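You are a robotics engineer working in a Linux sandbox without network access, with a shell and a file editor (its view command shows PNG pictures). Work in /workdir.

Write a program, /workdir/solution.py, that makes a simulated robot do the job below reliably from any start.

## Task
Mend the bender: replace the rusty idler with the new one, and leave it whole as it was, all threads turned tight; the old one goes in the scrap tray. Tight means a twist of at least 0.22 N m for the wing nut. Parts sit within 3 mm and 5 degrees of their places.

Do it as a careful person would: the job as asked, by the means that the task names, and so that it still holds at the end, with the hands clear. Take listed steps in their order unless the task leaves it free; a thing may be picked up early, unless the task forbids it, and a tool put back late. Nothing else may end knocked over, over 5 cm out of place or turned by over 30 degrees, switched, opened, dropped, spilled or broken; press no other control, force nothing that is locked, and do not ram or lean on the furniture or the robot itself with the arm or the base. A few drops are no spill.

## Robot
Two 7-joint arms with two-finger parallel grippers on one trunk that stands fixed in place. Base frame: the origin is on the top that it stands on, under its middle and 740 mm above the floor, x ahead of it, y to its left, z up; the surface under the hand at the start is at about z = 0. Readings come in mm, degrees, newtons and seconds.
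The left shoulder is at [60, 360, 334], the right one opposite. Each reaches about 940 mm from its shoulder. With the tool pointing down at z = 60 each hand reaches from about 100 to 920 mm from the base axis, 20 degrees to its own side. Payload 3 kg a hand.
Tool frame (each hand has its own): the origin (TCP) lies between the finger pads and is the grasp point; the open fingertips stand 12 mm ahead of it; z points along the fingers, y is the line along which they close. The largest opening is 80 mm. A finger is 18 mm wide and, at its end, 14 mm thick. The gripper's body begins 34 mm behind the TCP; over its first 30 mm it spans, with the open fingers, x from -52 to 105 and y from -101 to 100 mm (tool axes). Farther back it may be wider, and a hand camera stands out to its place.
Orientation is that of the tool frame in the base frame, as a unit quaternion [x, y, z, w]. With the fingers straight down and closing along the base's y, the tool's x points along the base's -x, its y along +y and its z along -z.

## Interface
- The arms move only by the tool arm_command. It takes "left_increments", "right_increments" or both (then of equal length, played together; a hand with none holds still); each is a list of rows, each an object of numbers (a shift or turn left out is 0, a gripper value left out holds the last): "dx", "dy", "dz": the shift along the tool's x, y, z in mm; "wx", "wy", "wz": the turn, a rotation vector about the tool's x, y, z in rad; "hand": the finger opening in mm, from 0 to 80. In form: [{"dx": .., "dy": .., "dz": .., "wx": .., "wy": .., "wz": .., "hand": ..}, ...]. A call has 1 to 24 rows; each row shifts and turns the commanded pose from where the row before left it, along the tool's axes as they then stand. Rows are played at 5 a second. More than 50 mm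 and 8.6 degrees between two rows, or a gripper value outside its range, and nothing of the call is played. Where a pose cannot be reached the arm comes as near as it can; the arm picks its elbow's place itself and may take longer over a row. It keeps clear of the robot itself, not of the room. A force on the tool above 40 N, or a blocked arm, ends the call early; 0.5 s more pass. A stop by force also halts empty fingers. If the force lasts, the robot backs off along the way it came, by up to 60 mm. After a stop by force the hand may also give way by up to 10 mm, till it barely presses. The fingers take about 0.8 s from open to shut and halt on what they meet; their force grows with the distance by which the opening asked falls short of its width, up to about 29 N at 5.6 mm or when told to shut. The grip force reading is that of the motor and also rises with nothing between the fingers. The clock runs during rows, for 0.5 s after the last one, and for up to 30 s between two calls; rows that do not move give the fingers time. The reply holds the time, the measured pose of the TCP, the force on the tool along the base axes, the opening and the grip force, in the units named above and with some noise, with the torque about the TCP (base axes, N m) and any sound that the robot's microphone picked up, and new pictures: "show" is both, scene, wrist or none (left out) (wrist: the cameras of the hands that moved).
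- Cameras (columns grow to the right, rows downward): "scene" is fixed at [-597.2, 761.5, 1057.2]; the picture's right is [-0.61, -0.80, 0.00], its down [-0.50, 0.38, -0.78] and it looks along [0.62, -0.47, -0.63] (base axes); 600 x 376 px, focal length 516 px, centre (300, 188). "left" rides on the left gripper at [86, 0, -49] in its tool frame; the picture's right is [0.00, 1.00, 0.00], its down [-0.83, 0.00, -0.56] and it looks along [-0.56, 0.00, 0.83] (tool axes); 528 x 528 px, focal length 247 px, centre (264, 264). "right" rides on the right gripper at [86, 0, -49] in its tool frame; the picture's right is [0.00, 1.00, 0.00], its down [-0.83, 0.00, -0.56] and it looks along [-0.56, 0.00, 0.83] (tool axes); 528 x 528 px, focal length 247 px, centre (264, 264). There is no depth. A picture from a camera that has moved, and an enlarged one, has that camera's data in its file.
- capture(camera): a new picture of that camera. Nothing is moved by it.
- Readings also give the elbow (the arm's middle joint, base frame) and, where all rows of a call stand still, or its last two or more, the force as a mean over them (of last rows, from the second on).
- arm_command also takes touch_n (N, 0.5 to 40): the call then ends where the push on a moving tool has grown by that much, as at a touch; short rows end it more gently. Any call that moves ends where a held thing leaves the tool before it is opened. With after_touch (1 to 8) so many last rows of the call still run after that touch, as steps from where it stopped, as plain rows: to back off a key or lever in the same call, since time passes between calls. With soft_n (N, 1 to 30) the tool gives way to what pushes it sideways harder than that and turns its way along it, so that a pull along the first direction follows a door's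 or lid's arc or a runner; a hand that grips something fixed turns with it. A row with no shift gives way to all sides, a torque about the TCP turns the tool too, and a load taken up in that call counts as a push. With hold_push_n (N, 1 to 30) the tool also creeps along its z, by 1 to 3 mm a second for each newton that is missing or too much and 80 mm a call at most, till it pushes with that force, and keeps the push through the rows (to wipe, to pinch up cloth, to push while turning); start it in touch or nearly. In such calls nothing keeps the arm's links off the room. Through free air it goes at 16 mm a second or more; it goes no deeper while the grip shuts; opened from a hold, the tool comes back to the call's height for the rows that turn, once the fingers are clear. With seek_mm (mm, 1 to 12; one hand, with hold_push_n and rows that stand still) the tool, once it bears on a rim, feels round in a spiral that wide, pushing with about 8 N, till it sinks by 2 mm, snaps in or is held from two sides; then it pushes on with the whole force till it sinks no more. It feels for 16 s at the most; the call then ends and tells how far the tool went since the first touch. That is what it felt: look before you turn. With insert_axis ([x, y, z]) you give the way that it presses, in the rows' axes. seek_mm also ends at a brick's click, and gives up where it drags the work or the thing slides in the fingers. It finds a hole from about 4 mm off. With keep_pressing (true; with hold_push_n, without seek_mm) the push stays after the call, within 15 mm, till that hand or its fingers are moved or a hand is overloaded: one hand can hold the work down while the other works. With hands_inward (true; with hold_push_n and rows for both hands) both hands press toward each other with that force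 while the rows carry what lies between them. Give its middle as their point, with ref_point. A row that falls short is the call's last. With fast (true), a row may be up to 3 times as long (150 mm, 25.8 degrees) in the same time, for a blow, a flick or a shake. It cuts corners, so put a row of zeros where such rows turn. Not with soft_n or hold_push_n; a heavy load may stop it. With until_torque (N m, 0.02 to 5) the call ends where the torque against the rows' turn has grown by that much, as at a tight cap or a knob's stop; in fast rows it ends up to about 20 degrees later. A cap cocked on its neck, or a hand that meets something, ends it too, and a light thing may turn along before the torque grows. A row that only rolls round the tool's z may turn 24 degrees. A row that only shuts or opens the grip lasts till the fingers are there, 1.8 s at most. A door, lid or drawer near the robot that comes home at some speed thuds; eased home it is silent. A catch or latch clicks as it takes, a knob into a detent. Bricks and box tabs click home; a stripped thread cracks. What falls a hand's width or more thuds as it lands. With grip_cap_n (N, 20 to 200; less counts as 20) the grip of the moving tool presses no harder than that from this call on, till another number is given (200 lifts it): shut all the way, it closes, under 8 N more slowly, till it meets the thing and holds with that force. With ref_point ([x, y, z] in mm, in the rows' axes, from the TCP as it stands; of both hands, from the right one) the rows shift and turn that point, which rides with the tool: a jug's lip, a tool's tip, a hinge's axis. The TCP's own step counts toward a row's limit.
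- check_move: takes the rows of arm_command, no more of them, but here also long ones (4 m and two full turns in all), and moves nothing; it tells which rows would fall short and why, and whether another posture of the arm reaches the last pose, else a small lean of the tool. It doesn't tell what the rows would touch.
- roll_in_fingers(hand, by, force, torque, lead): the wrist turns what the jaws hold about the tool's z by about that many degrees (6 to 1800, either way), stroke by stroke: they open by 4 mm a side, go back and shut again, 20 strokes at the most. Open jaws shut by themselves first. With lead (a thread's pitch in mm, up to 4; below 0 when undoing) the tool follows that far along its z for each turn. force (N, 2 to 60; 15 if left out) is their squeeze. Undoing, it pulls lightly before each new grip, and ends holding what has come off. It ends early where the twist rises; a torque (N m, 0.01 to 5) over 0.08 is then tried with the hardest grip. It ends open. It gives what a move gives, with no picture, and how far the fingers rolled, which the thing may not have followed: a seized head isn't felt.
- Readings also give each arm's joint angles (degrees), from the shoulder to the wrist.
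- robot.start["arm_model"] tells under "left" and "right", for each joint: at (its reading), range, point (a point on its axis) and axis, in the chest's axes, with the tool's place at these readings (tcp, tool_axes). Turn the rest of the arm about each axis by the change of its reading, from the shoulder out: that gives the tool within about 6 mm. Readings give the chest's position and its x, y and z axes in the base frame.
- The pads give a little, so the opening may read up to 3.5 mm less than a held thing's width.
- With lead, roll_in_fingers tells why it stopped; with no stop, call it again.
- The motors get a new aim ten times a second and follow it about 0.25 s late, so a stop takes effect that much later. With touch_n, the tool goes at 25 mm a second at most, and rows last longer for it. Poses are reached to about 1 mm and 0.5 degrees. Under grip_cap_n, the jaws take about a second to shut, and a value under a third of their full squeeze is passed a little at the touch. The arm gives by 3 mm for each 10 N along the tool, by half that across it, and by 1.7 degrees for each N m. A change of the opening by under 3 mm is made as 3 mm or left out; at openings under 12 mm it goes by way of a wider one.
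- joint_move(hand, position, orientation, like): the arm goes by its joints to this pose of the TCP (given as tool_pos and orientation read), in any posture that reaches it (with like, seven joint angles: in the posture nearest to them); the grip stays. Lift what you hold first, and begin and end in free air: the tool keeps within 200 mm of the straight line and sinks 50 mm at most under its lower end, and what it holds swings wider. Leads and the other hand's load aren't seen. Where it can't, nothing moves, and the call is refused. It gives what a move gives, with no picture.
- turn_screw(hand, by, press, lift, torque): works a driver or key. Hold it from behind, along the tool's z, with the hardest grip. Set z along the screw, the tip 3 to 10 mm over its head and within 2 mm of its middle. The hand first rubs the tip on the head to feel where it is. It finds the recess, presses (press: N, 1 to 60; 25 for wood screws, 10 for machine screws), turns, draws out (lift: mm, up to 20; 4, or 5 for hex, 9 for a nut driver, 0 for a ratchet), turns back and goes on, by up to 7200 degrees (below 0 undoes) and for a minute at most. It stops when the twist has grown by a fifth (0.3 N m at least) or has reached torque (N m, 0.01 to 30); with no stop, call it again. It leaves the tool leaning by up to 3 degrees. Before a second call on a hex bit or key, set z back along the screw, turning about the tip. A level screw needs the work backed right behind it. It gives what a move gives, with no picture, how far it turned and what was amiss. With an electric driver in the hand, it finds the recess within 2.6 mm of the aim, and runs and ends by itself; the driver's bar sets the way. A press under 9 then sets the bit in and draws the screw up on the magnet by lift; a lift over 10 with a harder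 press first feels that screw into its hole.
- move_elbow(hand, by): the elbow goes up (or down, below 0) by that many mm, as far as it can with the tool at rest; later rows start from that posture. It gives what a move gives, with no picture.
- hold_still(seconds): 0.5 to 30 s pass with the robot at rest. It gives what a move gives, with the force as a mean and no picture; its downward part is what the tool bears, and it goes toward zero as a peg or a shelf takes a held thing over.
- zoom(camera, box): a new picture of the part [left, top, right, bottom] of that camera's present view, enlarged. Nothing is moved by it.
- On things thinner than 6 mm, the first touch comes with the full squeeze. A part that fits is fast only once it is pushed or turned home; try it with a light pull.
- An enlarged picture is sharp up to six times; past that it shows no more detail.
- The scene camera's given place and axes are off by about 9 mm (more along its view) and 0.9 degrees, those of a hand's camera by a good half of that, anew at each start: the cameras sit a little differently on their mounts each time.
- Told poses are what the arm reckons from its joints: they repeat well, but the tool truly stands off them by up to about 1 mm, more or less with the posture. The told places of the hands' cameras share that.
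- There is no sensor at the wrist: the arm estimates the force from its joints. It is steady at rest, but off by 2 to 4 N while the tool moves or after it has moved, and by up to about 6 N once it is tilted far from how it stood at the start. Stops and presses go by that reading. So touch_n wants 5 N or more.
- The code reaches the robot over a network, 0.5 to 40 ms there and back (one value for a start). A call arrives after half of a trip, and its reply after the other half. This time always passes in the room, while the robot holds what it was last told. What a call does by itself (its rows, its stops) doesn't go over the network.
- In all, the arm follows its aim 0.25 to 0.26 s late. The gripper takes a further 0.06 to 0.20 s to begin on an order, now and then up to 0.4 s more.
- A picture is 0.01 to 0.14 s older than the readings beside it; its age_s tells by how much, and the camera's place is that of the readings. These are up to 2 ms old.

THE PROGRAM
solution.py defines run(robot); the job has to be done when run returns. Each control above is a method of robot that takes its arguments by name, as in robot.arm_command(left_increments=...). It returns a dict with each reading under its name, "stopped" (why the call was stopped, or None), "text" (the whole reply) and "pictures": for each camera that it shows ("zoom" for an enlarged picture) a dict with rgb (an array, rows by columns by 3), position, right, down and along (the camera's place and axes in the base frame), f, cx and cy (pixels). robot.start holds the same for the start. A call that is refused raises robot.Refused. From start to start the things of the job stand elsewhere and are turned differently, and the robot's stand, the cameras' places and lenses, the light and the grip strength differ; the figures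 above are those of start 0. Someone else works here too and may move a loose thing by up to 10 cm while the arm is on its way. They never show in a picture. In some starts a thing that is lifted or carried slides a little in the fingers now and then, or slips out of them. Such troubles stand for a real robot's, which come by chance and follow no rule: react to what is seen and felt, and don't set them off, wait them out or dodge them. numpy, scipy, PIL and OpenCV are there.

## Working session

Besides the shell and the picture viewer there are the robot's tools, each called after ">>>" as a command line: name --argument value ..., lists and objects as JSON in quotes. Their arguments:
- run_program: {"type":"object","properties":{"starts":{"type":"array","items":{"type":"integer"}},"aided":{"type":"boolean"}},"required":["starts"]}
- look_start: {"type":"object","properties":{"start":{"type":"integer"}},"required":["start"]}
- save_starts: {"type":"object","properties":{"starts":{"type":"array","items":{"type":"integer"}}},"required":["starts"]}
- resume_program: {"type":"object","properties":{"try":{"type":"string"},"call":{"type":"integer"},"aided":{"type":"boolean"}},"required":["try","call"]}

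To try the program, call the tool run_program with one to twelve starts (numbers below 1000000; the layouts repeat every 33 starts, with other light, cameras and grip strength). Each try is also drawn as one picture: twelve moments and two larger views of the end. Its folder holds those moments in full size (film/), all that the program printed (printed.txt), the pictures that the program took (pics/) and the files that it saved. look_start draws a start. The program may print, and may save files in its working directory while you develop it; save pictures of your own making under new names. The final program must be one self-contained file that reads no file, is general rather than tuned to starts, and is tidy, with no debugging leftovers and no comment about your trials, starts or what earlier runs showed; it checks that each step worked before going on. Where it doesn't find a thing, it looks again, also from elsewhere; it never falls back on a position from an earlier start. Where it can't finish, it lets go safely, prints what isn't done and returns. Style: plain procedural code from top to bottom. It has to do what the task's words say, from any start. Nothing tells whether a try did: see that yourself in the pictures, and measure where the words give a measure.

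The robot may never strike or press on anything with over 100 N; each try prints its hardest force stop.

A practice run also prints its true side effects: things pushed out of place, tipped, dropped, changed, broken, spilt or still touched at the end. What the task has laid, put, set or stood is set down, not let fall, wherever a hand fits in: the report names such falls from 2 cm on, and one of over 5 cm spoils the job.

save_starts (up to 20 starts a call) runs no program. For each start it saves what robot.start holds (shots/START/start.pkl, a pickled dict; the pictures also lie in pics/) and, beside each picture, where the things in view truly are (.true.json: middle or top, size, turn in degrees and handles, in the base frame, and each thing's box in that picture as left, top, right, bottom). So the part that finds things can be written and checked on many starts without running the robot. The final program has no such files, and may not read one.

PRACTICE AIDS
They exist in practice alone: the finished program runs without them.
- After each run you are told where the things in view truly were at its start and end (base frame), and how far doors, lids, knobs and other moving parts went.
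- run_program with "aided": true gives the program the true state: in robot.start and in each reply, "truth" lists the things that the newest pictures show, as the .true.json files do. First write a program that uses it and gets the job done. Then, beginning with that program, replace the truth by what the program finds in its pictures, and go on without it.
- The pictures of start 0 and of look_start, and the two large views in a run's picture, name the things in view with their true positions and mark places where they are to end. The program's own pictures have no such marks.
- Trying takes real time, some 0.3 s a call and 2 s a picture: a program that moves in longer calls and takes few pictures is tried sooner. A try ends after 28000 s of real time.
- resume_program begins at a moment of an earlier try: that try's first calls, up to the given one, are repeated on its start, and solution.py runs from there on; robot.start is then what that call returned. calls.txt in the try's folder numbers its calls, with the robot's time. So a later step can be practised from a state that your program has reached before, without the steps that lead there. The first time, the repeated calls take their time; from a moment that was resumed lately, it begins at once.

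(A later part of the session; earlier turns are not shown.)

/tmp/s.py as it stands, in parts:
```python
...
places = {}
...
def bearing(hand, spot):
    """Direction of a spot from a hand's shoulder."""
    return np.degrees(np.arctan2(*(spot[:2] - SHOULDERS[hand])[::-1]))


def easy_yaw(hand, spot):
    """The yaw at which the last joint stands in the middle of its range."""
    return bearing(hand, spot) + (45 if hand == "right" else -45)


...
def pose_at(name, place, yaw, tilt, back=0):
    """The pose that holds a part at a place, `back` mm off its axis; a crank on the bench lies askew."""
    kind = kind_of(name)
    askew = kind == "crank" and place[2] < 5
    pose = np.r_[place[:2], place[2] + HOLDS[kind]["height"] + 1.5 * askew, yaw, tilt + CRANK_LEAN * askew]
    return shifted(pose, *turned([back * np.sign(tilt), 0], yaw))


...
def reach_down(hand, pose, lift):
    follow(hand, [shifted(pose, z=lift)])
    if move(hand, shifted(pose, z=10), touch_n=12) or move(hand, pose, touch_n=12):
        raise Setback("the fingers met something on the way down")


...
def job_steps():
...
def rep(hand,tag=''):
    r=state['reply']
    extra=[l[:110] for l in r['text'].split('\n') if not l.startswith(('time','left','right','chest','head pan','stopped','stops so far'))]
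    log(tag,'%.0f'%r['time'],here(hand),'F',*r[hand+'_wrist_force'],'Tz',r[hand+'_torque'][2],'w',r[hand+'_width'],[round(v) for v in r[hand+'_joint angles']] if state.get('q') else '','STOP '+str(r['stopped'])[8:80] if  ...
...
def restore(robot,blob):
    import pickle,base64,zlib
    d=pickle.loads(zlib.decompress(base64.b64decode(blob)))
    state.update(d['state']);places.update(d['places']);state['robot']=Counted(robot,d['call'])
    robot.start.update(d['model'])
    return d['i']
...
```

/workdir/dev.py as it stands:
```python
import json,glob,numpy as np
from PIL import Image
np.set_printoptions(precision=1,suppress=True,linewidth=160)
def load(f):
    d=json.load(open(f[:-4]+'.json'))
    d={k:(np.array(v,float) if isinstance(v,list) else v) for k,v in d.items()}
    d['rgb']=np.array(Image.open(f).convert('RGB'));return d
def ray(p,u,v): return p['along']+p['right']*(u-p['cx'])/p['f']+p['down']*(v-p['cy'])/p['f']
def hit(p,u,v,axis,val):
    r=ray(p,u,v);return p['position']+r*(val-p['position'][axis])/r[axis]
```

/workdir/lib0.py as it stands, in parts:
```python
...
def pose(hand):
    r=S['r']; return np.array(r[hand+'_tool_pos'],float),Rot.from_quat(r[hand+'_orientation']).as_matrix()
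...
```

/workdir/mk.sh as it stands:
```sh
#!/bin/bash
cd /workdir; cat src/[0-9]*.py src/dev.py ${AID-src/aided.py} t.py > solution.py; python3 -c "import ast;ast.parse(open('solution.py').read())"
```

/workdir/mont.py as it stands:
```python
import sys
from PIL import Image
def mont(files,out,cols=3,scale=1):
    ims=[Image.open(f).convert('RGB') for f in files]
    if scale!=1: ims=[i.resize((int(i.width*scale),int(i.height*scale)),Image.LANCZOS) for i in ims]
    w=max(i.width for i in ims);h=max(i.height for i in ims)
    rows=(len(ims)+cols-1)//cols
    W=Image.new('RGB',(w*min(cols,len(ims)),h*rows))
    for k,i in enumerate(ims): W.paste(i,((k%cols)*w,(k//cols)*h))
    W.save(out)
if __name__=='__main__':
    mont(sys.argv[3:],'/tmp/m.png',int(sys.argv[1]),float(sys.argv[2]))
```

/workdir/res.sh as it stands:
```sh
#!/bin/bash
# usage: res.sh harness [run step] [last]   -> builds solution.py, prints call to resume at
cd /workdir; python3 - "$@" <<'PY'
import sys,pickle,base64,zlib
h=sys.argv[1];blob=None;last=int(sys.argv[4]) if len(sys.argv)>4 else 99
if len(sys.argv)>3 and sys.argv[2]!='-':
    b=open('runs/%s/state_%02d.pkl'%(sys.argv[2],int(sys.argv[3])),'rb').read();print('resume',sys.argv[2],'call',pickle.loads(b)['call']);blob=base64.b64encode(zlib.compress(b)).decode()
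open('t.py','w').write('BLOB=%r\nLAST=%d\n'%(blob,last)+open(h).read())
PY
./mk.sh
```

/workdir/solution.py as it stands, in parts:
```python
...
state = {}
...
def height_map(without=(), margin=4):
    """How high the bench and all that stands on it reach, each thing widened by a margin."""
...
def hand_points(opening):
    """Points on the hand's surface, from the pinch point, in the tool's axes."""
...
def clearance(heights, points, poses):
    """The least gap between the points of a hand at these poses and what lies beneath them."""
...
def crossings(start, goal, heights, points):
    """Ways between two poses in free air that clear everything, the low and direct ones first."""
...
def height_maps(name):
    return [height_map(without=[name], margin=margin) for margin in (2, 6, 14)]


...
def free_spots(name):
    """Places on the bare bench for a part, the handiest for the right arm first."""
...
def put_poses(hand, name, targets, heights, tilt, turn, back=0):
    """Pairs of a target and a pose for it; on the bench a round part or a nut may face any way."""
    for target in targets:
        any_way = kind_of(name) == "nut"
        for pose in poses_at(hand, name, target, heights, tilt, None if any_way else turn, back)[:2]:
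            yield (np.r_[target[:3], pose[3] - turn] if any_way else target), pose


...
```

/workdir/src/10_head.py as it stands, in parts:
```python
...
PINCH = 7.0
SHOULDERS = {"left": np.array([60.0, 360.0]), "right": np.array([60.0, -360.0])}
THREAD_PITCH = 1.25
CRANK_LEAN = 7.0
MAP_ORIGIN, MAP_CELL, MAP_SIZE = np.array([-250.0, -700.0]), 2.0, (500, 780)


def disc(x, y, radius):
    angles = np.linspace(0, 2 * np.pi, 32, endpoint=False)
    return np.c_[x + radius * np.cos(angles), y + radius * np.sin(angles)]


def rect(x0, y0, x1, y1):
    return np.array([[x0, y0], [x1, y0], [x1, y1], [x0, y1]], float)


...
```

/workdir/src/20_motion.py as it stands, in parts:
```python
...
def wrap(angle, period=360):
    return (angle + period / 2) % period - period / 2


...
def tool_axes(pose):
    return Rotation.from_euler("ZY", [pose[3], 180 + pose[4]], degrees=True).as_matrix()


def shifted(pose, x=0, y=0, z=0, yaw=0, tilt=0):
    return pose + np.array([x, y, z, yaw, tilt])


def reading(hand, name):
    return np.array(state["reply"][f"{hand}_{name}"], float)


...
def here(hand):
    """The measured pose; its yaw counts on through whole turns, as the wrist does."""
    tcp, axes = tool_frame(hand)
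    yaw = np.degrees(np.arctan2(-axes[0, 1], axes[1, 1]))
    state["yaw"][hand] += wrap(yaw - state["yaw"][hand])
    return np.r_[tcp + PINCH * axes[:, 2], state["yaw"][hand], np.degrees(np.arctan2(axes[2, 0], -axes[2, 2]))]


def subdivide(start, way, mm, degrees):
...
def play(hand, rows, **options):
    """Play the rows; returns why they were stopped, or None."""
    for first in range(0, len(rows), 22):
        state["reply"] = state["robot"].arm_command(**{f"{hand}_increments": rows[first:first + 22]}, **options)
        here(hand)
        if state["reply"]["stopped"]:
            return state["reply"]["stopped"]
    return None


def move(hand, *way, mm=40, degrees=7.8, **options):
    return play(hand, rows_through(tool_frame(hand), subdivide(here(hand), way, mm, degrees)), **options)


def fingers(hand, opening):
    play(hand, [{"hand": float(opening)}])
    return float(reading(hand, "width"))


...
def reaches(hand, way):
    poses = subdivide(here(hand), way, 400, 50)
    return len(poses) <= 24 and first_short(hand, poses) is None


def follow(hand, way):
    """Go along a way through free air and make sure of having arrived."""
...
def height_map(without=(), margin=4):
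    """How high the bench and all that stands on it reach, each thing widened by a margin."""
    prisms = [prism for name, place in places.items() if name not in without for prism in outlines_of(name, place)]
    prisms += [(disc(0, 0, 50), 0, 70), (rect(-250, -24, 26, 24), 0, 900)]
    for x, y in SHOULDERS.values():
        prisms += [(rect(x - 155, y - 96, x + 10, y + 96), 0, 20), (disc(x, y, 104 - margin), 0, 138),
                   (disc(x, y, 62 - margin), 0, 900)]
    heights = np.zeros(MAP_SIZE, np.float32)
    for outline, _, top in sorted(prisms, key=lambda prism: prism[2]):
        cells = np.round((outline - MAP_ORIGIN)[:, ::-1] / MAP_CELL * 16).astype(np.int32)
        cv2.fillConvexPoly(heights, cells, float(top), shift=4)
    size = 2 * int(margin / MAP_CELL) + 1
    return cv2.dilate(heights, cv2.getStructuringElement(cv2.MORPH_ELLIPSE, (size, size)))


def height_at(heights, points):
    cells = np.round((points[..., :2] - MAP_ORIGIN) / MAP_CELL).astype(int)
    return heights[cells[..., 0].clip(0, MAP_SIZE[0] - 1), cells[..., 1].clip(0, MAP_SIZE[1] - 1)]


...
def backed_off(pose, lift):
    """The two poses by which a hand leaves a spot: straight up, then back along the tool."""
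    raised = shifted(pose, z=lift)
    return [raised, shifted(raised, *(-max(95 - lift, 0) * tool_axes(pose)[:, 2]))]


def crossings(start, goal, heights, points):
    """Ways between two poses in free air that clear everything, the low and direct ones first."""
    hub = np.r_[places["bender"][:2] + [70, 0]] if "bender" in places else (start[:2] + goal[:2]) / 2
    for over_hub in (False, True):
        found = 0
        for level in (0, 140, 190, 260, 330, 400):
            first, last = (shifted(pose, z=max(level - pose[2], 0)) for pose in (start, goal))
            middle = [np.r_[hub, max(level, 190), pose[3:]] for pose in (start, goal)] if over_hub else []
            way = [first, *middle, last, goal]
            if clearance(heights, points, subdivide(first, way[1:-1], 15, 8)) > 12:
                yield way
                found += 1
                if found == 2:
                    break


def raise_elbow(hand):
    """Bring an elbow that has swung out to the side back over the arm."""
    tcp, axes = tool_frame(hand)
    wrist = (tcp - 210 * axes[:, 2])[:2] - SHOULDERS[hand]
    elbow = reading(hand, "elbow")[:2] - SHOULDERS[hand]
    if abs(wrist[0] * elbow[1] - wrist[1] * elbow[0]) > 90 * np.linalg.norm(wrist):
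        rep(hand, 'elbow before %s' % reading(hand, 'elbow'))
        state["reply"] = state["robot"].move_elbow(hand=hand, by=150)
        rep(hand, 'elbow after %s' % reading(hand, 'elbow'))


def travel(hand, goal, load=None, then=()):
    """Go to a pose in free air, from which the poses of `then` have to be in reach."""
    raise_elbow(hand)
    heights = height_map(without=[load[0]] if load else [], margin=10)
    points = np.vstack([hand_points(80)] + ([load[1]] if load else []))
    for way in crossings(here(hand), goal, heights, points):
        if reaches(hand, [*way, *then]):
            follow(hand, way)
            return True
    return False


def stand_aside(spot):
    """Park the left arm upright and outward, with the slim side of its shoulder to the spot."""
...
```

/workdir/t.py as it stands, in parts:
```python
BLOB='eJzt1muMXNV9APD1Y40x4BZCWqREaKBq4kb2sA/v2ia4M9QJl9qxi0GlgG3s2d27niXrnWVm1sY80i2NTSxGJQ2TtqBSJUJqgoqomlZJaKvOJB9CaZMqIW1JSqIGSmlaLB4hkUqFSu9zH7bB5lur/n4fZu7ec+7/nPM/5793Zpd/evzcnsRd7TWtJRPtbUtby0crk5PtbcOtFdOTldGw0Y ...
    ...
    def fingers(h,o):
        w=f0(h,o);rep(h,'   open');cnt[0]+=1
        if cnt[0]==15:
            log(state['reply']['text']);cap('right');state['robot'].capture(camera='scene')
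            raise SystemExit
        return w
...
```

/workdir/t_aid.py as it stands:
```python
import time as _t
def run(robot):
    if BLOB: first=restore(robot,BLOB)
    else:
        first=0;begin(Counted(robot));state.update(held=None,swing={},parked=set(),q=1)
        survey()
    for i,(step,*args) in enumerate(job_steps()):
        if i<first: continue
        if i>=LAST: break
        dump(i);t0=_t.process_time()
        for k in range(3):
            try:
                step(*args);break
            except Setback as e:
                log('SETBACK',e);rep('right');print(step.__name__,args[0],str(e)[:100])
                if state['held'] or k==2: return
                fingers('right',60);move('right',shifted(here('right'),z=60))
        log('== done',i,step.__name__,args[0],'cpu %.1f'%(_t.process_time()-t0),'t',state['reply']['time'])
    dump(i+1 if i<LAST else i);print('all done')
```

```bash
cd /workdir && tail -42 runs/031_start1/log.txt | cut -c1-190; python3 mont.py 2 1.3 runs/031_start1/pics/*.png
```

```text
stroke 74 54.7 123 [121.7  62.5  67.3 240.8   0.8] F -2.7 20.9 -0.5 Tz -0.14 w 15.8 [26, 21, 48, 148, -44, 22, -128]  
   open 124 [121.7  62.5  67.3 240.8   0.7] F 0.2 -1.7 1.1 Tz -0.04 w 51.8 [26, 21, 48, 148, -44, 22, -128]  
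  grasp 19 126 [118.6  57.4  67.8 210.1  -0.1] F -9.9 17.2 0.3 Tz 0.1 w 15.8 [31, 18, 44, 150, -37, 21, -102]  
stroke 30 54.8 127 [119.   57.2  67.9 240.5  -0.1] F -9.0 15.5 0.3 Tz -0.03 w 15.8 [24, 21, 50, 149, -43, 23, -128]  
   open 129 [118.9  57.2  67.9 240.5  -0.1] F -0.3 -0.1 -0.3 Tz -0.03 w 51.8 [24, 21, 50, 149, -43, 23, -128]  
  grasp -87 131 [123.8  57.   66.6 166.4   0.4] F 1.3 12.5 0.8 Tz -0.04 w 38.2 [39, 16, 37, 150, -30, 20, -63]  
stroke 66 55.1 133 [117.8  56.3  66.7 232.4   0.3] F -7.6 7.4 0.6 Tz -0.02 w 15.8 [25, 20, 49, 149, -43, 22, -120] STOP in row 5 (right hand): the held thing left the tool; the commanded pos
   open 134 [117.8  56.4  66.6 232.4   0.2] F -0.8 -0.1 0.5 Tz -0.07 w 51.6 [25, 20, 49, 149, -43, 22, -120]  
  grasp -80 136 [119.9  58.7  67.9 225.8  -0.2] F -8.0 6.3 0.4 Tz -0.08 w 15.8 [26, 20, 48, 149, -41, 22, -115]  
stroke 15 55.1 137 [119.8  58.8  68.  240.7   0.1] F -8.4 6.8 1.5 Tz -0.08 w 15.8 [23, 21, 51, 148, -44, 24, -127]  
   open 139 [119.7  58.8  68.  240.7   0.1] F -0.1 -0.9 0.4 Tz -0.06 w 51.8 [23, 21, 51, 148, -44, 24, -127]  
  grasp 20 140 [122.2  59.   67.7 199.9   0. ] F -3.1 11.4 -0.2 Tz -0.01 w 15.8 [30, 18, 44, 149, -37, 21, -92]  
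stroke 41 55.3 142 [120.7  60.7  67.8 240.9   0.5] F -5.8 17.2 1.7 Tz -0.04 w 15.8 [23, 22, 51, 148, -46, 24, -126]  
   open 143 [120.6  60.7  67.7 240.9   0.5] F -0.1 -0.5 1.8 Tz 0.0 w 51.8 [23, 22, 51, 148, -46, 24, -126]  
  grasp -86 146 [123.9  56.9  67.2 166.4   0.1] F 2.0 9.7 0.6 Tz -0.11 w 38.4 [36, 17, 39, 150, -31, 21, -63]  
stroke 75 55.5 148 [117.7  55.4  67.1 241.4   0.2] F -4.3 2.8 0.5 Tz 0.07 w 15.8 [21, 22, 52, 149, -46, 24, -126] STOP in row 5 (right hand): the held thing left the tool; the commanded pose
   open 150 [117.6  55.3  67.1 241.3   0.2] F -1.2 -0.2 0.1 Tz 0.06 w 51.8 [21, 22, 52, 149, -46, 24, -126]  
  grasp -11 152 [121.4  57.9  67.2 166.8  -0.1] F 0.4 0.8 -0.2 Tz 0.08 w 15.8 [35, 17, 40, 150, -32, 20, -62]  
stroke 75 55.8 153 [120.2  60.1  67.5 241.3   0.3] F -1.2 9.6 2.3 Tz -0.03 w 15.6 [21, 23, 53, 148, -47, 25, -126]  
   open 155 [120.2  60.1  67.4 241.3   0.2] F 0.2 -1.1 2.4 Tz -0.03 w 51.6 [21, 23, 53, 148, -47, 25, -126]  
time: 154.8
left_tool_pos: [332.7, 873.3, 555.6]
left_orientation: [-0.286, 0.94, 0.18, 0.053]
left_wrist_force: [-1.3, 1.3, 0.6]
left_mean force: [-1.24, 1.22, 0.62]
left_torque: [-0.08, -0.1, -0.09]
left_width: 79.9
left_gripper_force: 0.0
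left_joint angles: [58.2, 13.5, -124.4, 99.9, 2.2, 68.0, -31.6]
left_elbow: [132.9, 372.0, 652.0]
right_tool_pos: [120.2, 60.1, 74.4]
right_orientation: [0.86, 0.51, 0.001, -0.002]
right_wrist_force: [0.2, -1.1, 2.4]
right_mean force: [0.29, -0.96, 2.39]
right_torque: [0.1, 0.07, -0.03]
right_width: 51.6
right_gripper_force: 0.1
right_joint angles: [20.8, 22.9, 52.6, 148.0, -47.4, 24.8, -125.7]
right_elbow: [195.0, -239.1, 606.1]
right joints allow a turn about the tool's z of: [270.0, -100.0]
chest position: [-0.1, 0.2, 334.1]
chest axes: [[1.0, 0.0, 0.0], [0.0, 1.0, 0.0], [0.0, 0.0, 1.0]]
```

View /workdir/runs/031_start1/film.png

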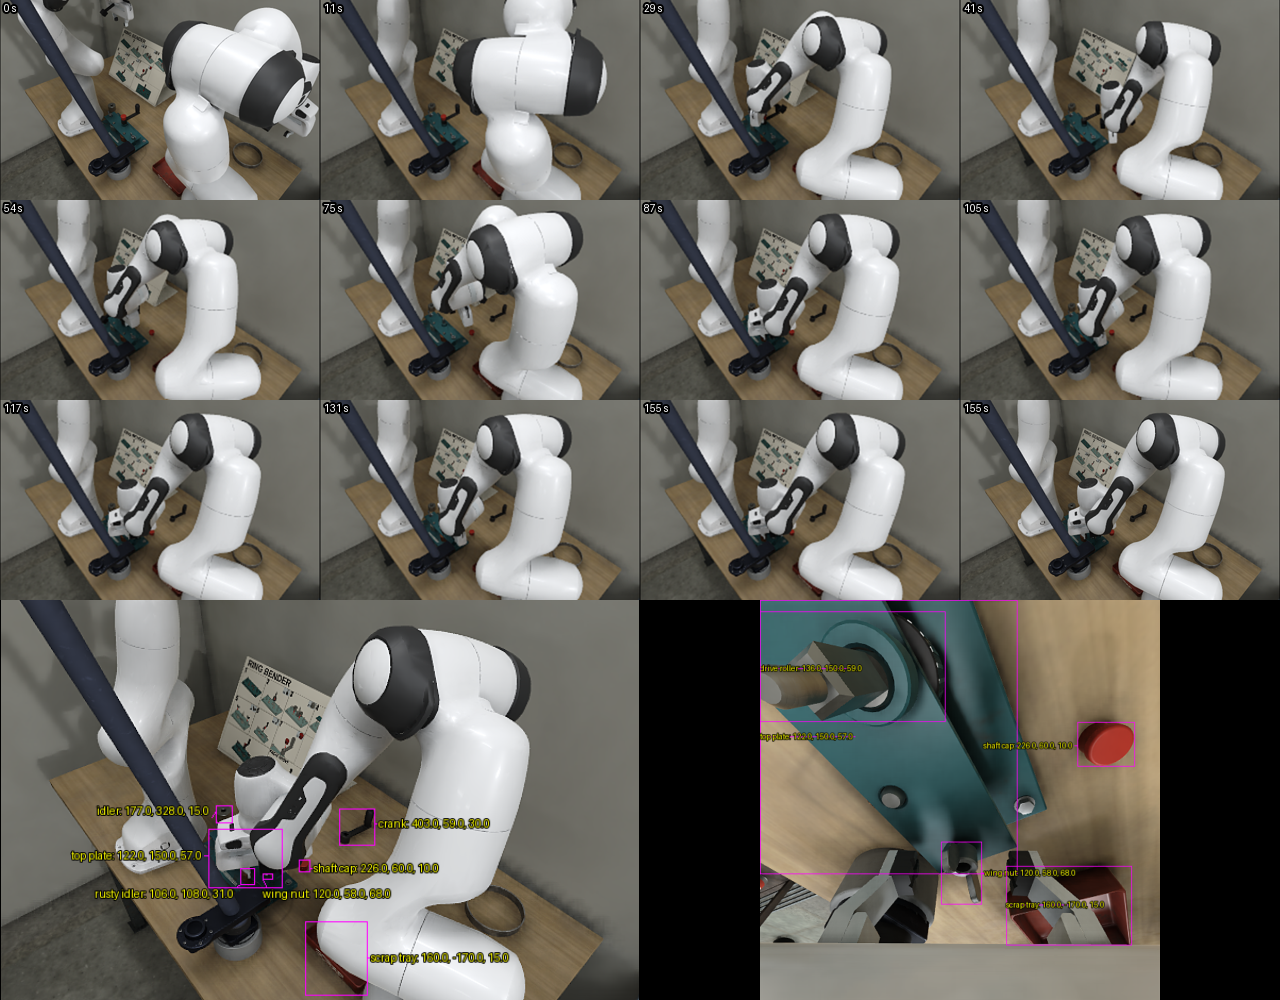

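```bash
cd /workdir && cat > t_x.py <<'E'
def run(robot):
    restore(robot,BLOB)
    job_steps()
    nut=places['near nut'];pose=pose_at('near nut',nut,180,0)
    raised,hover=backed_off(pose,20);travel('right',hover,then=[raised,pose]);fingers('right',52);reach_down('right',pose,20)
    h='right';rep(h,'at')
    move(h,shifted(here(h),y=3));rep(h,'off3')
    fingers(h,0);rep(h,'shut')
    fingers(h,52);rep(h,'open')
    play(h,[{}]);rep(h,'zero row')
    play(h,[{'dz':-0.01}]);rep(h,'tiny row')
    play(h,[{'dz':-1}]);rep(h,'1mm row')
    fingers(h,0);rep(h,'shut')
    play(h,[{'hand':52},{}]);rep(h,'open+zero')
    play(h,[{'dz':-1}]);rep(h,'1mm row')
    fingers(h,0);rep(h,'shut')
    play(h,[{'hand':52},{'dz':0.2}]);rep(h,'open+.2')
    play(h,[{'dz':-1}]);rep(h,'1mm row')
E
./res.sh t_x.py 030_start1 2; python3 mont.py 3 0.85 shots/17/pics/*scene.png shots/20/pics/*scene.png shots/23/pics/*scene.png shots/24/pics/*scene.png shots/29/pics/*scene.png shots/31/pics/*scene.png
```

```text
resume 030_start1 call 54
```

>>> resume_program --try "030_start1" --call 54 --aided true

```text
start 1: the program ran to its end; ended at 96 s after 19 calls; force stops 0; side effects: none; picture: runs/032_start1/film.png
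truly, at the start (base frame, mm): idler middle [106.0, 192.0, 31.0], turned -90.0 degrees; idler middle [177.0, 328.0, 15.0], turned -70.0 degrees; top plate middle [122.0, 150.0, 57.0], turned -90.0 degrees; crank middle [175.0, 150.0, 100.0], turned 0.0 degrees; wing nut middle [120.0, 242.0, 65.0], turned -90.0 degrees; wing nut middle [120.0, 58.0, 65.0], turned -90.0 degrees; shaft cap middle [137.0, 150.0, 102.0], turned -90.0 degrees; rusty idler middle [106.0, 108.0, 31.0], turned -90.0 degrees; rolled hoop middle [460.0, -310.0, 10.0], turned -90.0 degrees; leaflet middle [441.0, 410.0, 133.0], turned -87.0 degrees; rolled hoop middle [440.0, -150.0, 10.0], turned -90.0 degrees; scrap tray middle [160.0, -170.0, 15.0], turned -90.0 degrees
truly, at the end (base frame, mm): idler middle [106.0, 192.0, 31.0], turned -90.0 degrees; idler middle [177.0, 328.0, 15.0], turned -70.0 degrees; drive roller middle [136.0, 150.0, 59.0], turned -91.0 degrees; top plate middle [122.0, 150.0, 57.0], turned -90.0 degrees; crank middle [403.0, 59.0, 30.0], turned -1.0 degrees; wing nut middle [120.0, 242.0, 65.0], turned -90.0 degrees; wing nut middle [120.0, 58.0, 65.0], turned -90.0 degrees; shaft cap middle [226.0, 60.0, 10.0], turned -73.0 degrees; rusty idler middle [106.0, 108.0, 31.0], turned -90.0 degrees; scrap tray middle [160.0, -170.0, 15.0], turned -90.0 degrees
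```

```bash
cd /workdir && cut -c1-150 runs/032_start1/log.txt
```

```text
at 81 [120.2  58.7  64.3 180.    0.5] F 0.4 -1.5 2.2 Tz -0.02 w 50.9 [37, 17, 39, 150, -34, 20, -73]  
off3 81 [119.7  61.3  64.4 180.    0. ] F 1.7 -1.5 1.6 Tz -0.02 w 50.9 [36, 18, 39, 149, -34, 20, -74]  
shut 83 [119.7  58.3  63.5 180.    0.1] F -1.0 -9.7 4.1 Tz -0.05 w 38.4 [36, 18, 39, 149, -34, 20, -74]  
open 85 [119.6  58.3  63.5 180.    0.1] F 0.3 0.6 1.5 Tz -0.06 w 51.6 [36, 18, 39, 149, -34, 20, -74]  
zero row 86 [119.6  58.3  63.5 180.    0.1] F 0.2 0.6 1.5 Tz -0.06 w 51.6 [36, 18, 39, 149, -34, 20, -74]  
tiny row 86 [119.7  58.3  63.5 180.    0.1] F 0.2 0.7 1.5 Tz -0.06 w 51.6 [36, 18, 39, 149, -34, 20, -74]  
1mm row 87 [120.   61.8  65.2 180.    0.1] F -0.7 -1.2 0.3 Tz 0.0 w 51.6 [36, 18, 39, 149, -33, 21, -74]  
shut 89 [120.2  58.3  64.2 179.9   0.1] F -2.6 -9.1 3.6 Tz -0.04 w 38.4 [36, 18, 39, 149, -34, 21, -74]  
open+zero 91 [120.1  58.3  64.2 179.9   0.1] F -1.5 1.2 1.0 Tz 0.0 w 52.6 [36, 18, 39, 149, -34, 21, -74]  
1mm row 92 [120.2  61.3  66.8 179.9   0.1] F -0.9 0.0 1.1 Tz -0.05 w 52.6 [36, 17, 40, 149, -33, 21, -74]  
shut 93 [120.   58.2  65.8 179.9   0.1] F -1.9 -7.4 4.3 Tz -0.07 w 38.4 [36, 17, 40, 150, -33, 21, -74]  
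open+.2 95 [120.   61.9  66.3 180.    0.2] F -1.0 1.3 1.5 Tz 0.06 w 52.6 [36, 18, 39, 149, -34, 21, -74]  
1mm row 96 [120.3  61.7  67.  179.9   0.2] F -0.5 0.3 1.1 Tz 0.04 w 52.6 [36, 17, 40, 149, -34, 21, -74]  
```

View /tmp/m.png

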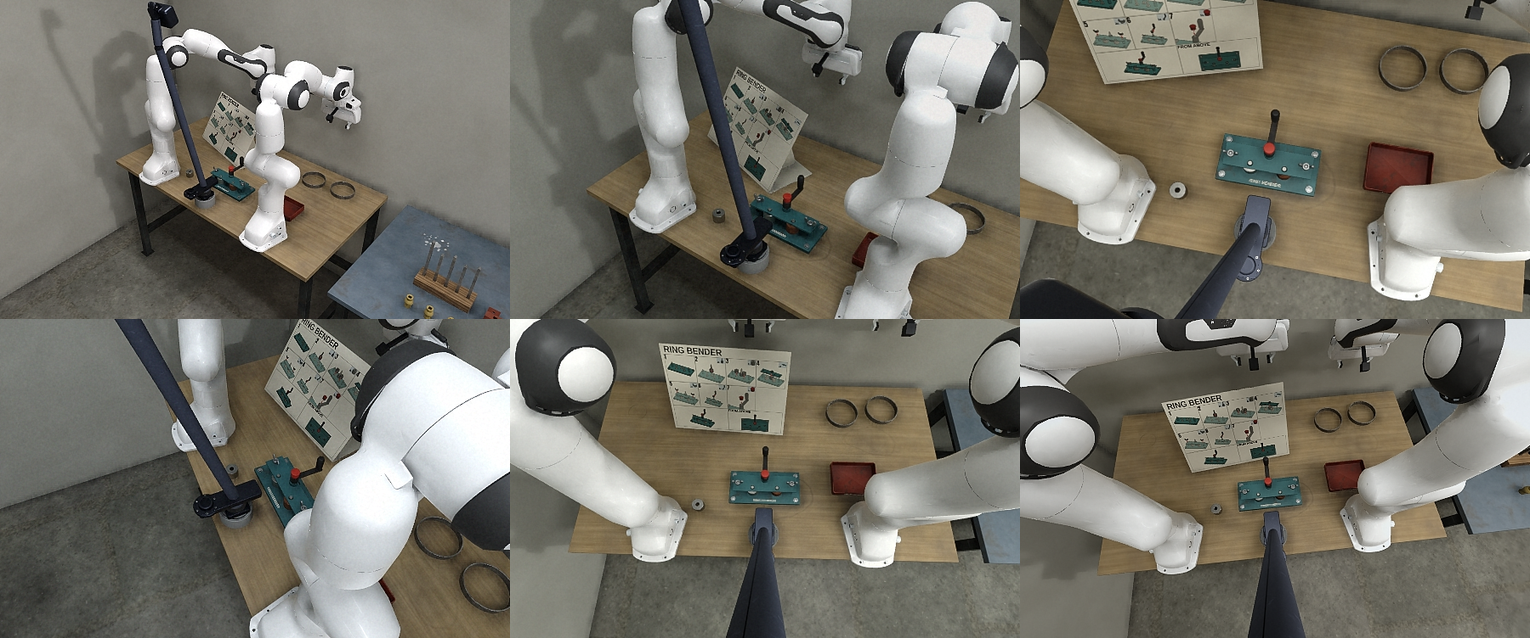

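```bash
cd /workdir && python3 - <<'E'
from dev import *
import glob
for s,pts in ((17,[(5,290),(100,228),(130,208)]),(29,[(103,372),(107,290)]),(31,[(128,372),(135,305)]),(24,[(5,110),(100,80),(190,50)]),(20,[(5,345),(120,285)])):
    p=load(glob.glob(f'shots/{s}/pics/*scene.png')[0])
    print(s,[hit(p,u,v,2,-740) for u,v in pts])
E
python3 mont.py 3 0.85 shots/{0,3,5,2,4,6}/pics/*scene.png
```

```text
17 [array([-602.6, 1380.8, -740. ]), array([  62.9, 1493.6, -740. ]), array([ 323.6, 1541.8, -740. ])]
29 [array([-447.9,  906.4, -740. ]), array([ -89. ,  979.3, -740. ])]
31 [array([-433.6,  914.2, -740. ]), array([-115.6,  917.5, -740. ])]
24 [array([-1030.5,  1735.8,  -740. ]), array([-494.9, 1789.8, -740. ]), array([  83.5, 1863.8, -740. ])]
20 [array([-300.9, 1191.8, -740. ]), array([ 169.2, 1069.7, -740. ])]
```

View /tmp/m.png

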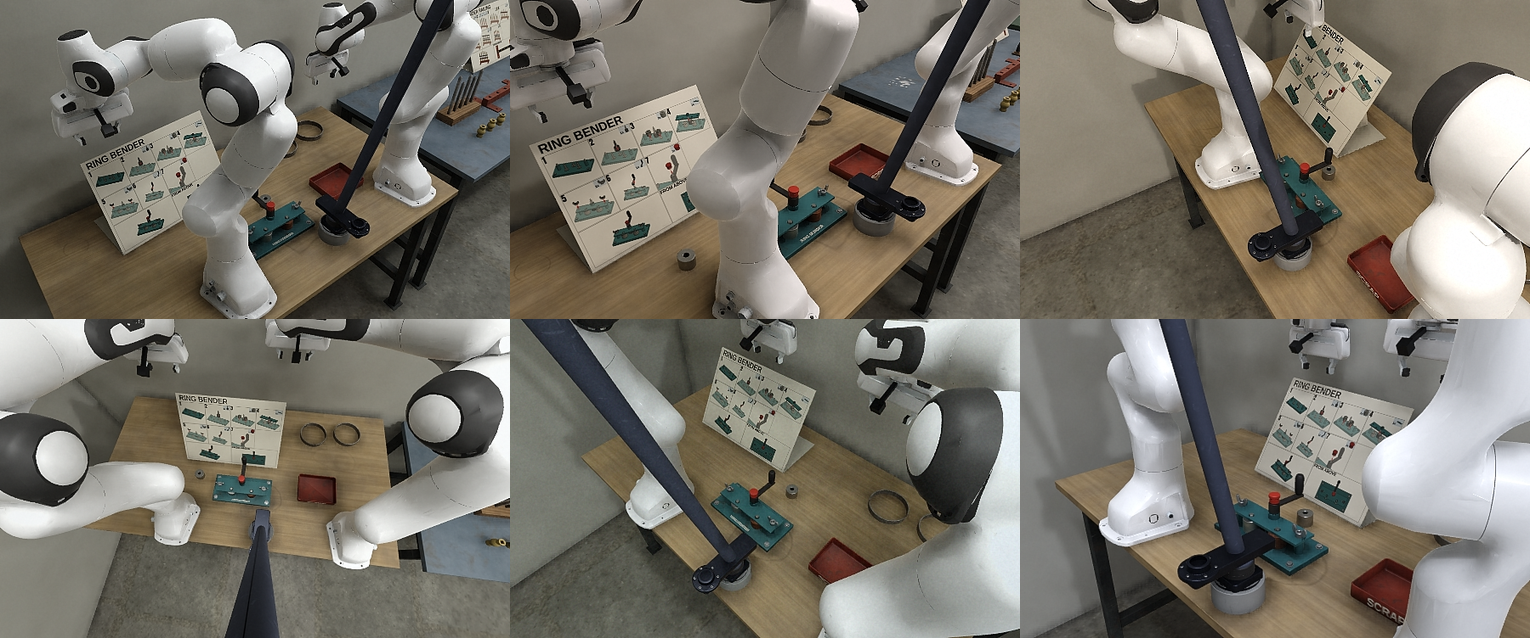

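```bash
cd /workdir && python3 - <<'E'
from dev import *
import glob,cv2
fs=[]
for s,C in ((17,(170,0)),(31,(170,0)),(24,(170,0)),(2,(170,100)),(5,(120,150)),(4,(170,100))):
    p=load(glob.glob(f'shots/{s}/pics/*scene.png')[0]);im=p['rgb'].copy()
    def pr(P):
        d=np.array(P,float)-p['position'];return (int(p['cx']+p['f']*d@p['right']/(d@p['along'])),int(p['cy']+p['f']*d@p['down']/(d@p['along'])))
    for y,c in ((800,(255,0,0)),(900,(0,255,0)),(1000,(0,0,255))):
        cv2.line(im,pr([-400,C[1]+y,-740]),pr([C[0]+480,C[1]+y,-740]),c,1)
    cv2.line(im,pr([C[0]+480,C[1]+900,-740]),pr([C[0]+480,C[1]+900,400]),(255,255,0),1)
    Image.fromarray(im).save(f'/tmp/w{s}.png');fs.append(f'/tmp/w{s}.png')
import mont;mont.mont(fs,'/tmp/m.png',3,0.85)
E
```

```text
(no output)
```

View /tmp/m.png

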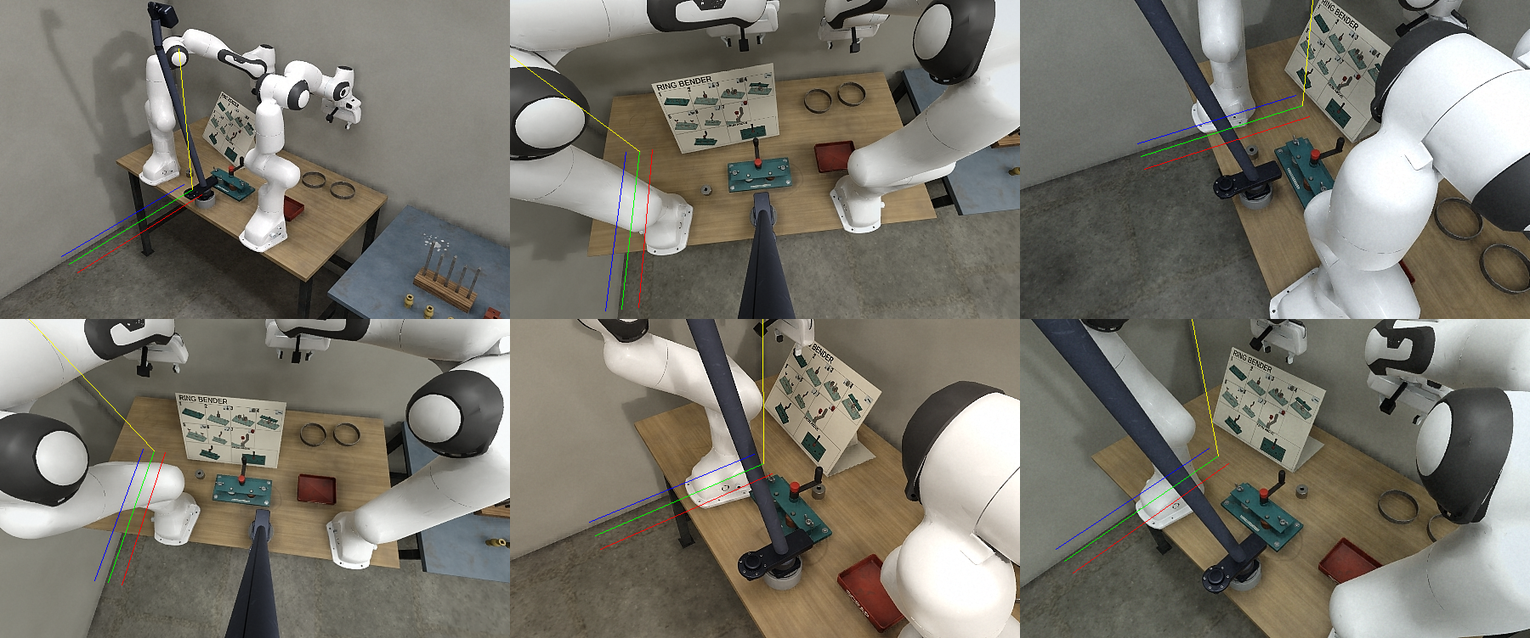

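```bash
cd /workdir && cat > offl.py <<'E'
import numpy as np,pickle,sys
exec(open('/workdir/solution.py').read())
def loadstate(run,i):
    d=pickle.load(open(f'/workdir/runs/{run}/state_{i:02d}.pkl','rb'));state.update(d['state']);places.clear();places.update(d['places'])
    class R: start=d['model']
    state['robot']=R
E
cat > /tmp/a.py <<'E'
exec(open('/workdir/offl.py').read())
loadstate('030_start0',3)
for k,v in places.items(): print(k,v)
sp=free_spots('far nut');print(len(sp),sp[:5])
H=height_maps('far nut')
for t,p in islice(put_poses('right','far nut',sp,H,32,0),6):
    hov=backed_off(p,20)[1];h=height_map(['far nut'],10);st=np.array([157.4,223,159.7,-29,32])
    print(t,p,clearance(h,hand_points(80),[hov]),clearance(h,hand_points(80),[st]),len(list(crossings(st,hov,h,hand_points(80)))))
E
python3 /tmp/a.py
```

```text
bender [120. 150.   0.   0.]
tray [ 160. -170.    0.    0.]
leaflet [429. 367.   0.   6.]
0 hoop [ 440. -150.    0.  -90.]
1 hoop [ 460. -310.    0.  -90.]
new idler [ 232.   94.    0. -100.]
cap [359.8  60.2   0.    0. ]
crank [ 284.8 -104.4    0.   -45. ]
plate [136. 150.  47.   0.]
near nut [420.1 -30.3   0.   76.7]
far nut [120. 242.  53.  90.]
rusty idler [106. 108.  16.   0.]
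good idler [106. 192.  16.   0.]
room for the plate [255. -15.   0.  90.]
162 [array([300., 180.,   0.,   0.]), array([300., 195.,   0.,   0.]), array([285., 165.,   0.,   0.]), array([285., 180.,   0.,   0.]), array([300., 165.,   0.,   0.])]
[300. 180.   0. 181.] [300. 180.  12. 181.  32.] 57.32153012532561 75.82802521812465 0
[300. 180.   0. 191.] [300. 180.  12. 191.  32.] 57.32153012532561 75.82802521812465 0
[300.  195.    0.  181.6] [300.  195.   12.  181.6  32. ] 57.32153012532561 75.82802521812465 0
[300.  195.    0.  191.6] [300.  195.   12.  191.6  32. ] 57.32153012532558 75.82802521812465 0
[285.  165.    0.  141.8] [285.  165.   12.  141.8  32. ] -581.6716677626357 75.82802521812465 0
[285.  165.    0.  161.8] [285.  165.   12.  161.8  32. ] 42.522732529236265 75.82802521812465 0
```

```bash
cd /workdir && python3 - <<'E'
import re
s=open('src/20_motion.py').read()
def rep(a,b):
    global s
    assert a in s,a
    s=s.replace(a,b)
rep('''    for first in range(0, len(rows), 22):
        state["reply"] = state["robot"].arm_command(**{f"{hand}_increments": rows[first:first + 22]}, **options)
''','''    count = int(2.95 / max(0.134, *(abs(row.get("wz", 0)) for row in rows)))
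    for first in range(0, len(rows), count):
        state["reply"] = state["robot"].arm_command(**{f"{hand}_increments": rows[first:first + count]}, **options)
''')
rep('''"""Play the rows; returns why they were stopped, or None."""''','''"""Play the rows, less than half a turn a call; returns why they were stopped, or None."""''')
rep('''def fingers(hand, opening):
    play(hand, [{"hand": float(opening)}])
    return float(reading(hand, "width"))
''','''def shut(hand):
    play(hand, [{"hand": 0}])
    return float(reading(hand, "width"))


def spread(hand, opening):
    """Open the fingers; the small step after it lets an arm that was strained settle."""
    play(hand, [{"hand": opening}, {"dz": -0.2}])
''')
rep('''    for x, y in SHOULDERS.values():''','''    prisms.append((rect(state["bench end"], -700, 750, 860), 0, 900))
    for x, y in SHOULDERS.values():''')
i=s.index('def crossings');
s=s[:i]+'''def crossings(start, goal, heights, points):
    """Ways between two poses in free air that clear everything, the low and direct ones first.

    The others lead over a hub, where the hand turns upright.
    """
    for end in (start, goal):
        points = points[height_at(heights, end[:3] + points @ tool_axes(end).T) < TALL]
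    for hub in (None, (start[:2] + goal[:2]) / 2, (250, 120), (340, -60)):
        found = 0
        for level in (0, 140, 190, 260, 330, 400):
            first, last = (shifted(pose, z=max(level - pose[2], 0)) for pose in (start, goal))
            middle = [] if hub is None else [np.r_[hub, max(level, 190), pose[3], 0] for pose in (start, goal)]
            way = [first, *middle, last, goal]
            if clearance(heights, points, subdivide(first, way[1:-1], 15, 8)) > 12:
                yield way
                found += 1
                if found == 2:
                    break


def load_and_hand():
    """The height map and the points that count while a hand crosses the bench."""
    grip = state["held"]
    if grip:
        return height_map(without=[grip["name"]], margin=10), np.vstack([hand_points(80), grip["load"]])
    return height_map(margin=10), hand_points(80)


def travel(hand, goal, then=()):
    """Go to a pose in free air, from which the poses of `then` have to be in reach."""
    for way in crossings(here(hand), goal, *load_and_hand()):
        if reaches(hand, [*way, *then]):
            follow(hand, way)
            return True
    return False


def frame_at(hand, joints):
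    """Place and axes of the tool at these joint angles."""
    model = state["robot"].start["arm_model"][hand]
    axes, offset = np.eye(3), np.zeros(3)
    for angle, angle_at, point, axis in zip(joints, model["at"], np.array(model["point"]), np.array(model["axis"])):
        turn = Rotation.from_rotvec(axis / np.linalg.norm(axis) * np.radians(angle - angle_at)).as_matrix()
        offset, axes = offset + axes @ (point - turn @ point), axes @ turn
    return axes @ model["tcp"] + offset + state["robot"].start["chest position"], axes @ np.array(model["tool_axes"]).T


def take_posture(hand, joints):
    """Bring the hand, upright, to where it is at these joint angles, and then the arm into that posture."""
    tcp, axes = frame_at(hand, joints)
    yaw = np.degrees(np.arctan2(-axes[0, 1], axes[1, 1]))
    yaw = easy_yaw(hand, tcp) + wrap(yaw - easy_yaw(hand, tcp))
    if not travel(hand, np.r_[tcp + PINCH * axes[:, 2], yaw, 0]):
        return
    state["reply"] = state["robot"].joint_move(hand=hand, position=tcp.tolist(), like=[float(j) for j in joints],
                                               orientation=Rotation.from_matrix(axes).as_quat().tolist())
    rep(hand, 'posture')
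    here(hand)


def untwist():
    """Over many moves the right arm winds itself up; bring it back to a plain posture."""
    joints = reading("right", "joint angles")
    if abs(joints[2]) > 70 or abs(joints[4]) > 110:
        rep('right', 'untwist')
        take_posture("right", HOME_JOINTS)


def stand_aside(spot):
    """Park the left arm upright and outward, with the slim side of its shoulder to the spot."""
    towards = bearing("left", spot)
    take_posture("left", [-towards, 10, towards - 48, 118, 0, 52, 0])
'''
rep('''disc(x, y, 62 - margin), 0, 900)''','''disc(x, y, 62 - margin), 0, TALL)''')
rep('''24), 0, 900)]''','''24), 0, TALL)]''')
rep('''860), 0, 900))''','''860), 0, TALL))''')
open('src/20_motion.py','w').write(s)
s=open('src/10_head.py').read()
rep('CRANK_LEAN = 7.0\n','CRANK_LEAN = 7.0\nHOME_JOINTS = [45, -25, 0, 138, 0, 67, -45]\nTALL = 900\n')
open('src/10_head.py','w').write(s)
E
./res.sh t_aid.py -; cat > /tmp/a.py <<'E'
exec(open('/workdir/offl.py').read())
loadstate('030_start0',3)
def show(h,j):
    p,a=frame_at(h,j);print(h,j,p,a[:,2].round(2)*100,round(np.degrees(np.arctan2(-a[0,1],a[1,1]))),round(bearing(h,p)))
show('right',[45,-25,0,138,0,67,-45]);show('right',[-45,-25,0,138,0,67,-45]);show('right',[40,-25,0,135,0,70,-45]);show('right',[-3.0, -19.4, 3.2, 154.1, 1.4, 45.3, -1.1])
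show('left',[-23.4, -27.4, 0.0, 142.0, 0.0, 65.4, -23.5])
show('left',[58.2, 13.5, -124.4, 99.9, 2.2, 68.0, -31.6])
for t in (-90,-63,-30,0,30,73):
    show('left',[-t,10,t-48,118,0,62,0])
print(state['robot'].start['arm_model']['left']['range'],state['robot'].start['arm_model']['right']['range'])
E
python3 /tmp/a.py
```

```text
right [45, -25, 0, 138, 0, 67, -45] [353.3 -66.7 374.2] [   0.    0. -100.] 90 45
right [-45, -25, 0, 138, 0, 67, -45] [ 353.3 -653.5  374.2] [   0.   -0. -100.] 0 -45
right [40, -25, 0, 135, 0, 70, -45] [380.4 -91.2 394.5] [   0.    0. -100.] 85 40
right [-3.0, -19.4, 3.2, 154.1, 1.4, 45.3, -1.1] [ 451.7 -359.7  240.9] [  -0.   -0. -100.] 0 0
left [-23.4, -27.4, 0.0, 142.0, 0.0, 65.4, -23.5] [426.3 518.5 360.7] [  -0.    0. -100.] 0 23
left [58.2, 13.5, -124.4, 99.9, 2.2, 68.0, -31.6] [332.3 873.3 555.9] [ -0.  37. -93.] 36 62
left [90, 10, -138, 118, 0, 62, 0] [426.7 760.9 406.3] [ -0.  17. -98.] 48 48
left [63, 10, -111, 118, 0, 62, 0] [428.2 764.5 369.7] [ -8.  15. -98.] 48 48
left [30, 10, -78, 118, 0, 62, 0] [425.4 768.1 315.7] [-15.   9. -98.] 48 48
left [0, 10, -48, 118, 0, 62, 0] [421.4 767.4 271.8] [-17.  -0. -98.] 48 48
left [-30, 10, -18, 118, 0, 62, 0] [420.1 763.6 245. ] [-15.  -9. -98.] 48 48
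left [-73, 10, 25, 118, 0, 62, 0] [424.6 760.4 249.2] [ -5. -17. -98.] 48 48
[[-164.0, 164.0], [-99.0, 99.0], [-164.0, 164.0], [6.0, 174.0], [-164.0, 164.0], [-33.0, 179.0], [-209.0, 119.0]] [[-164.0, 164.0], [-99.0, 99.0], [-164.0, 164.0], [6.0, 174.0], [-164.0, 164.0], [-33.0, 179.0], [-209.0, 119.0]]
```

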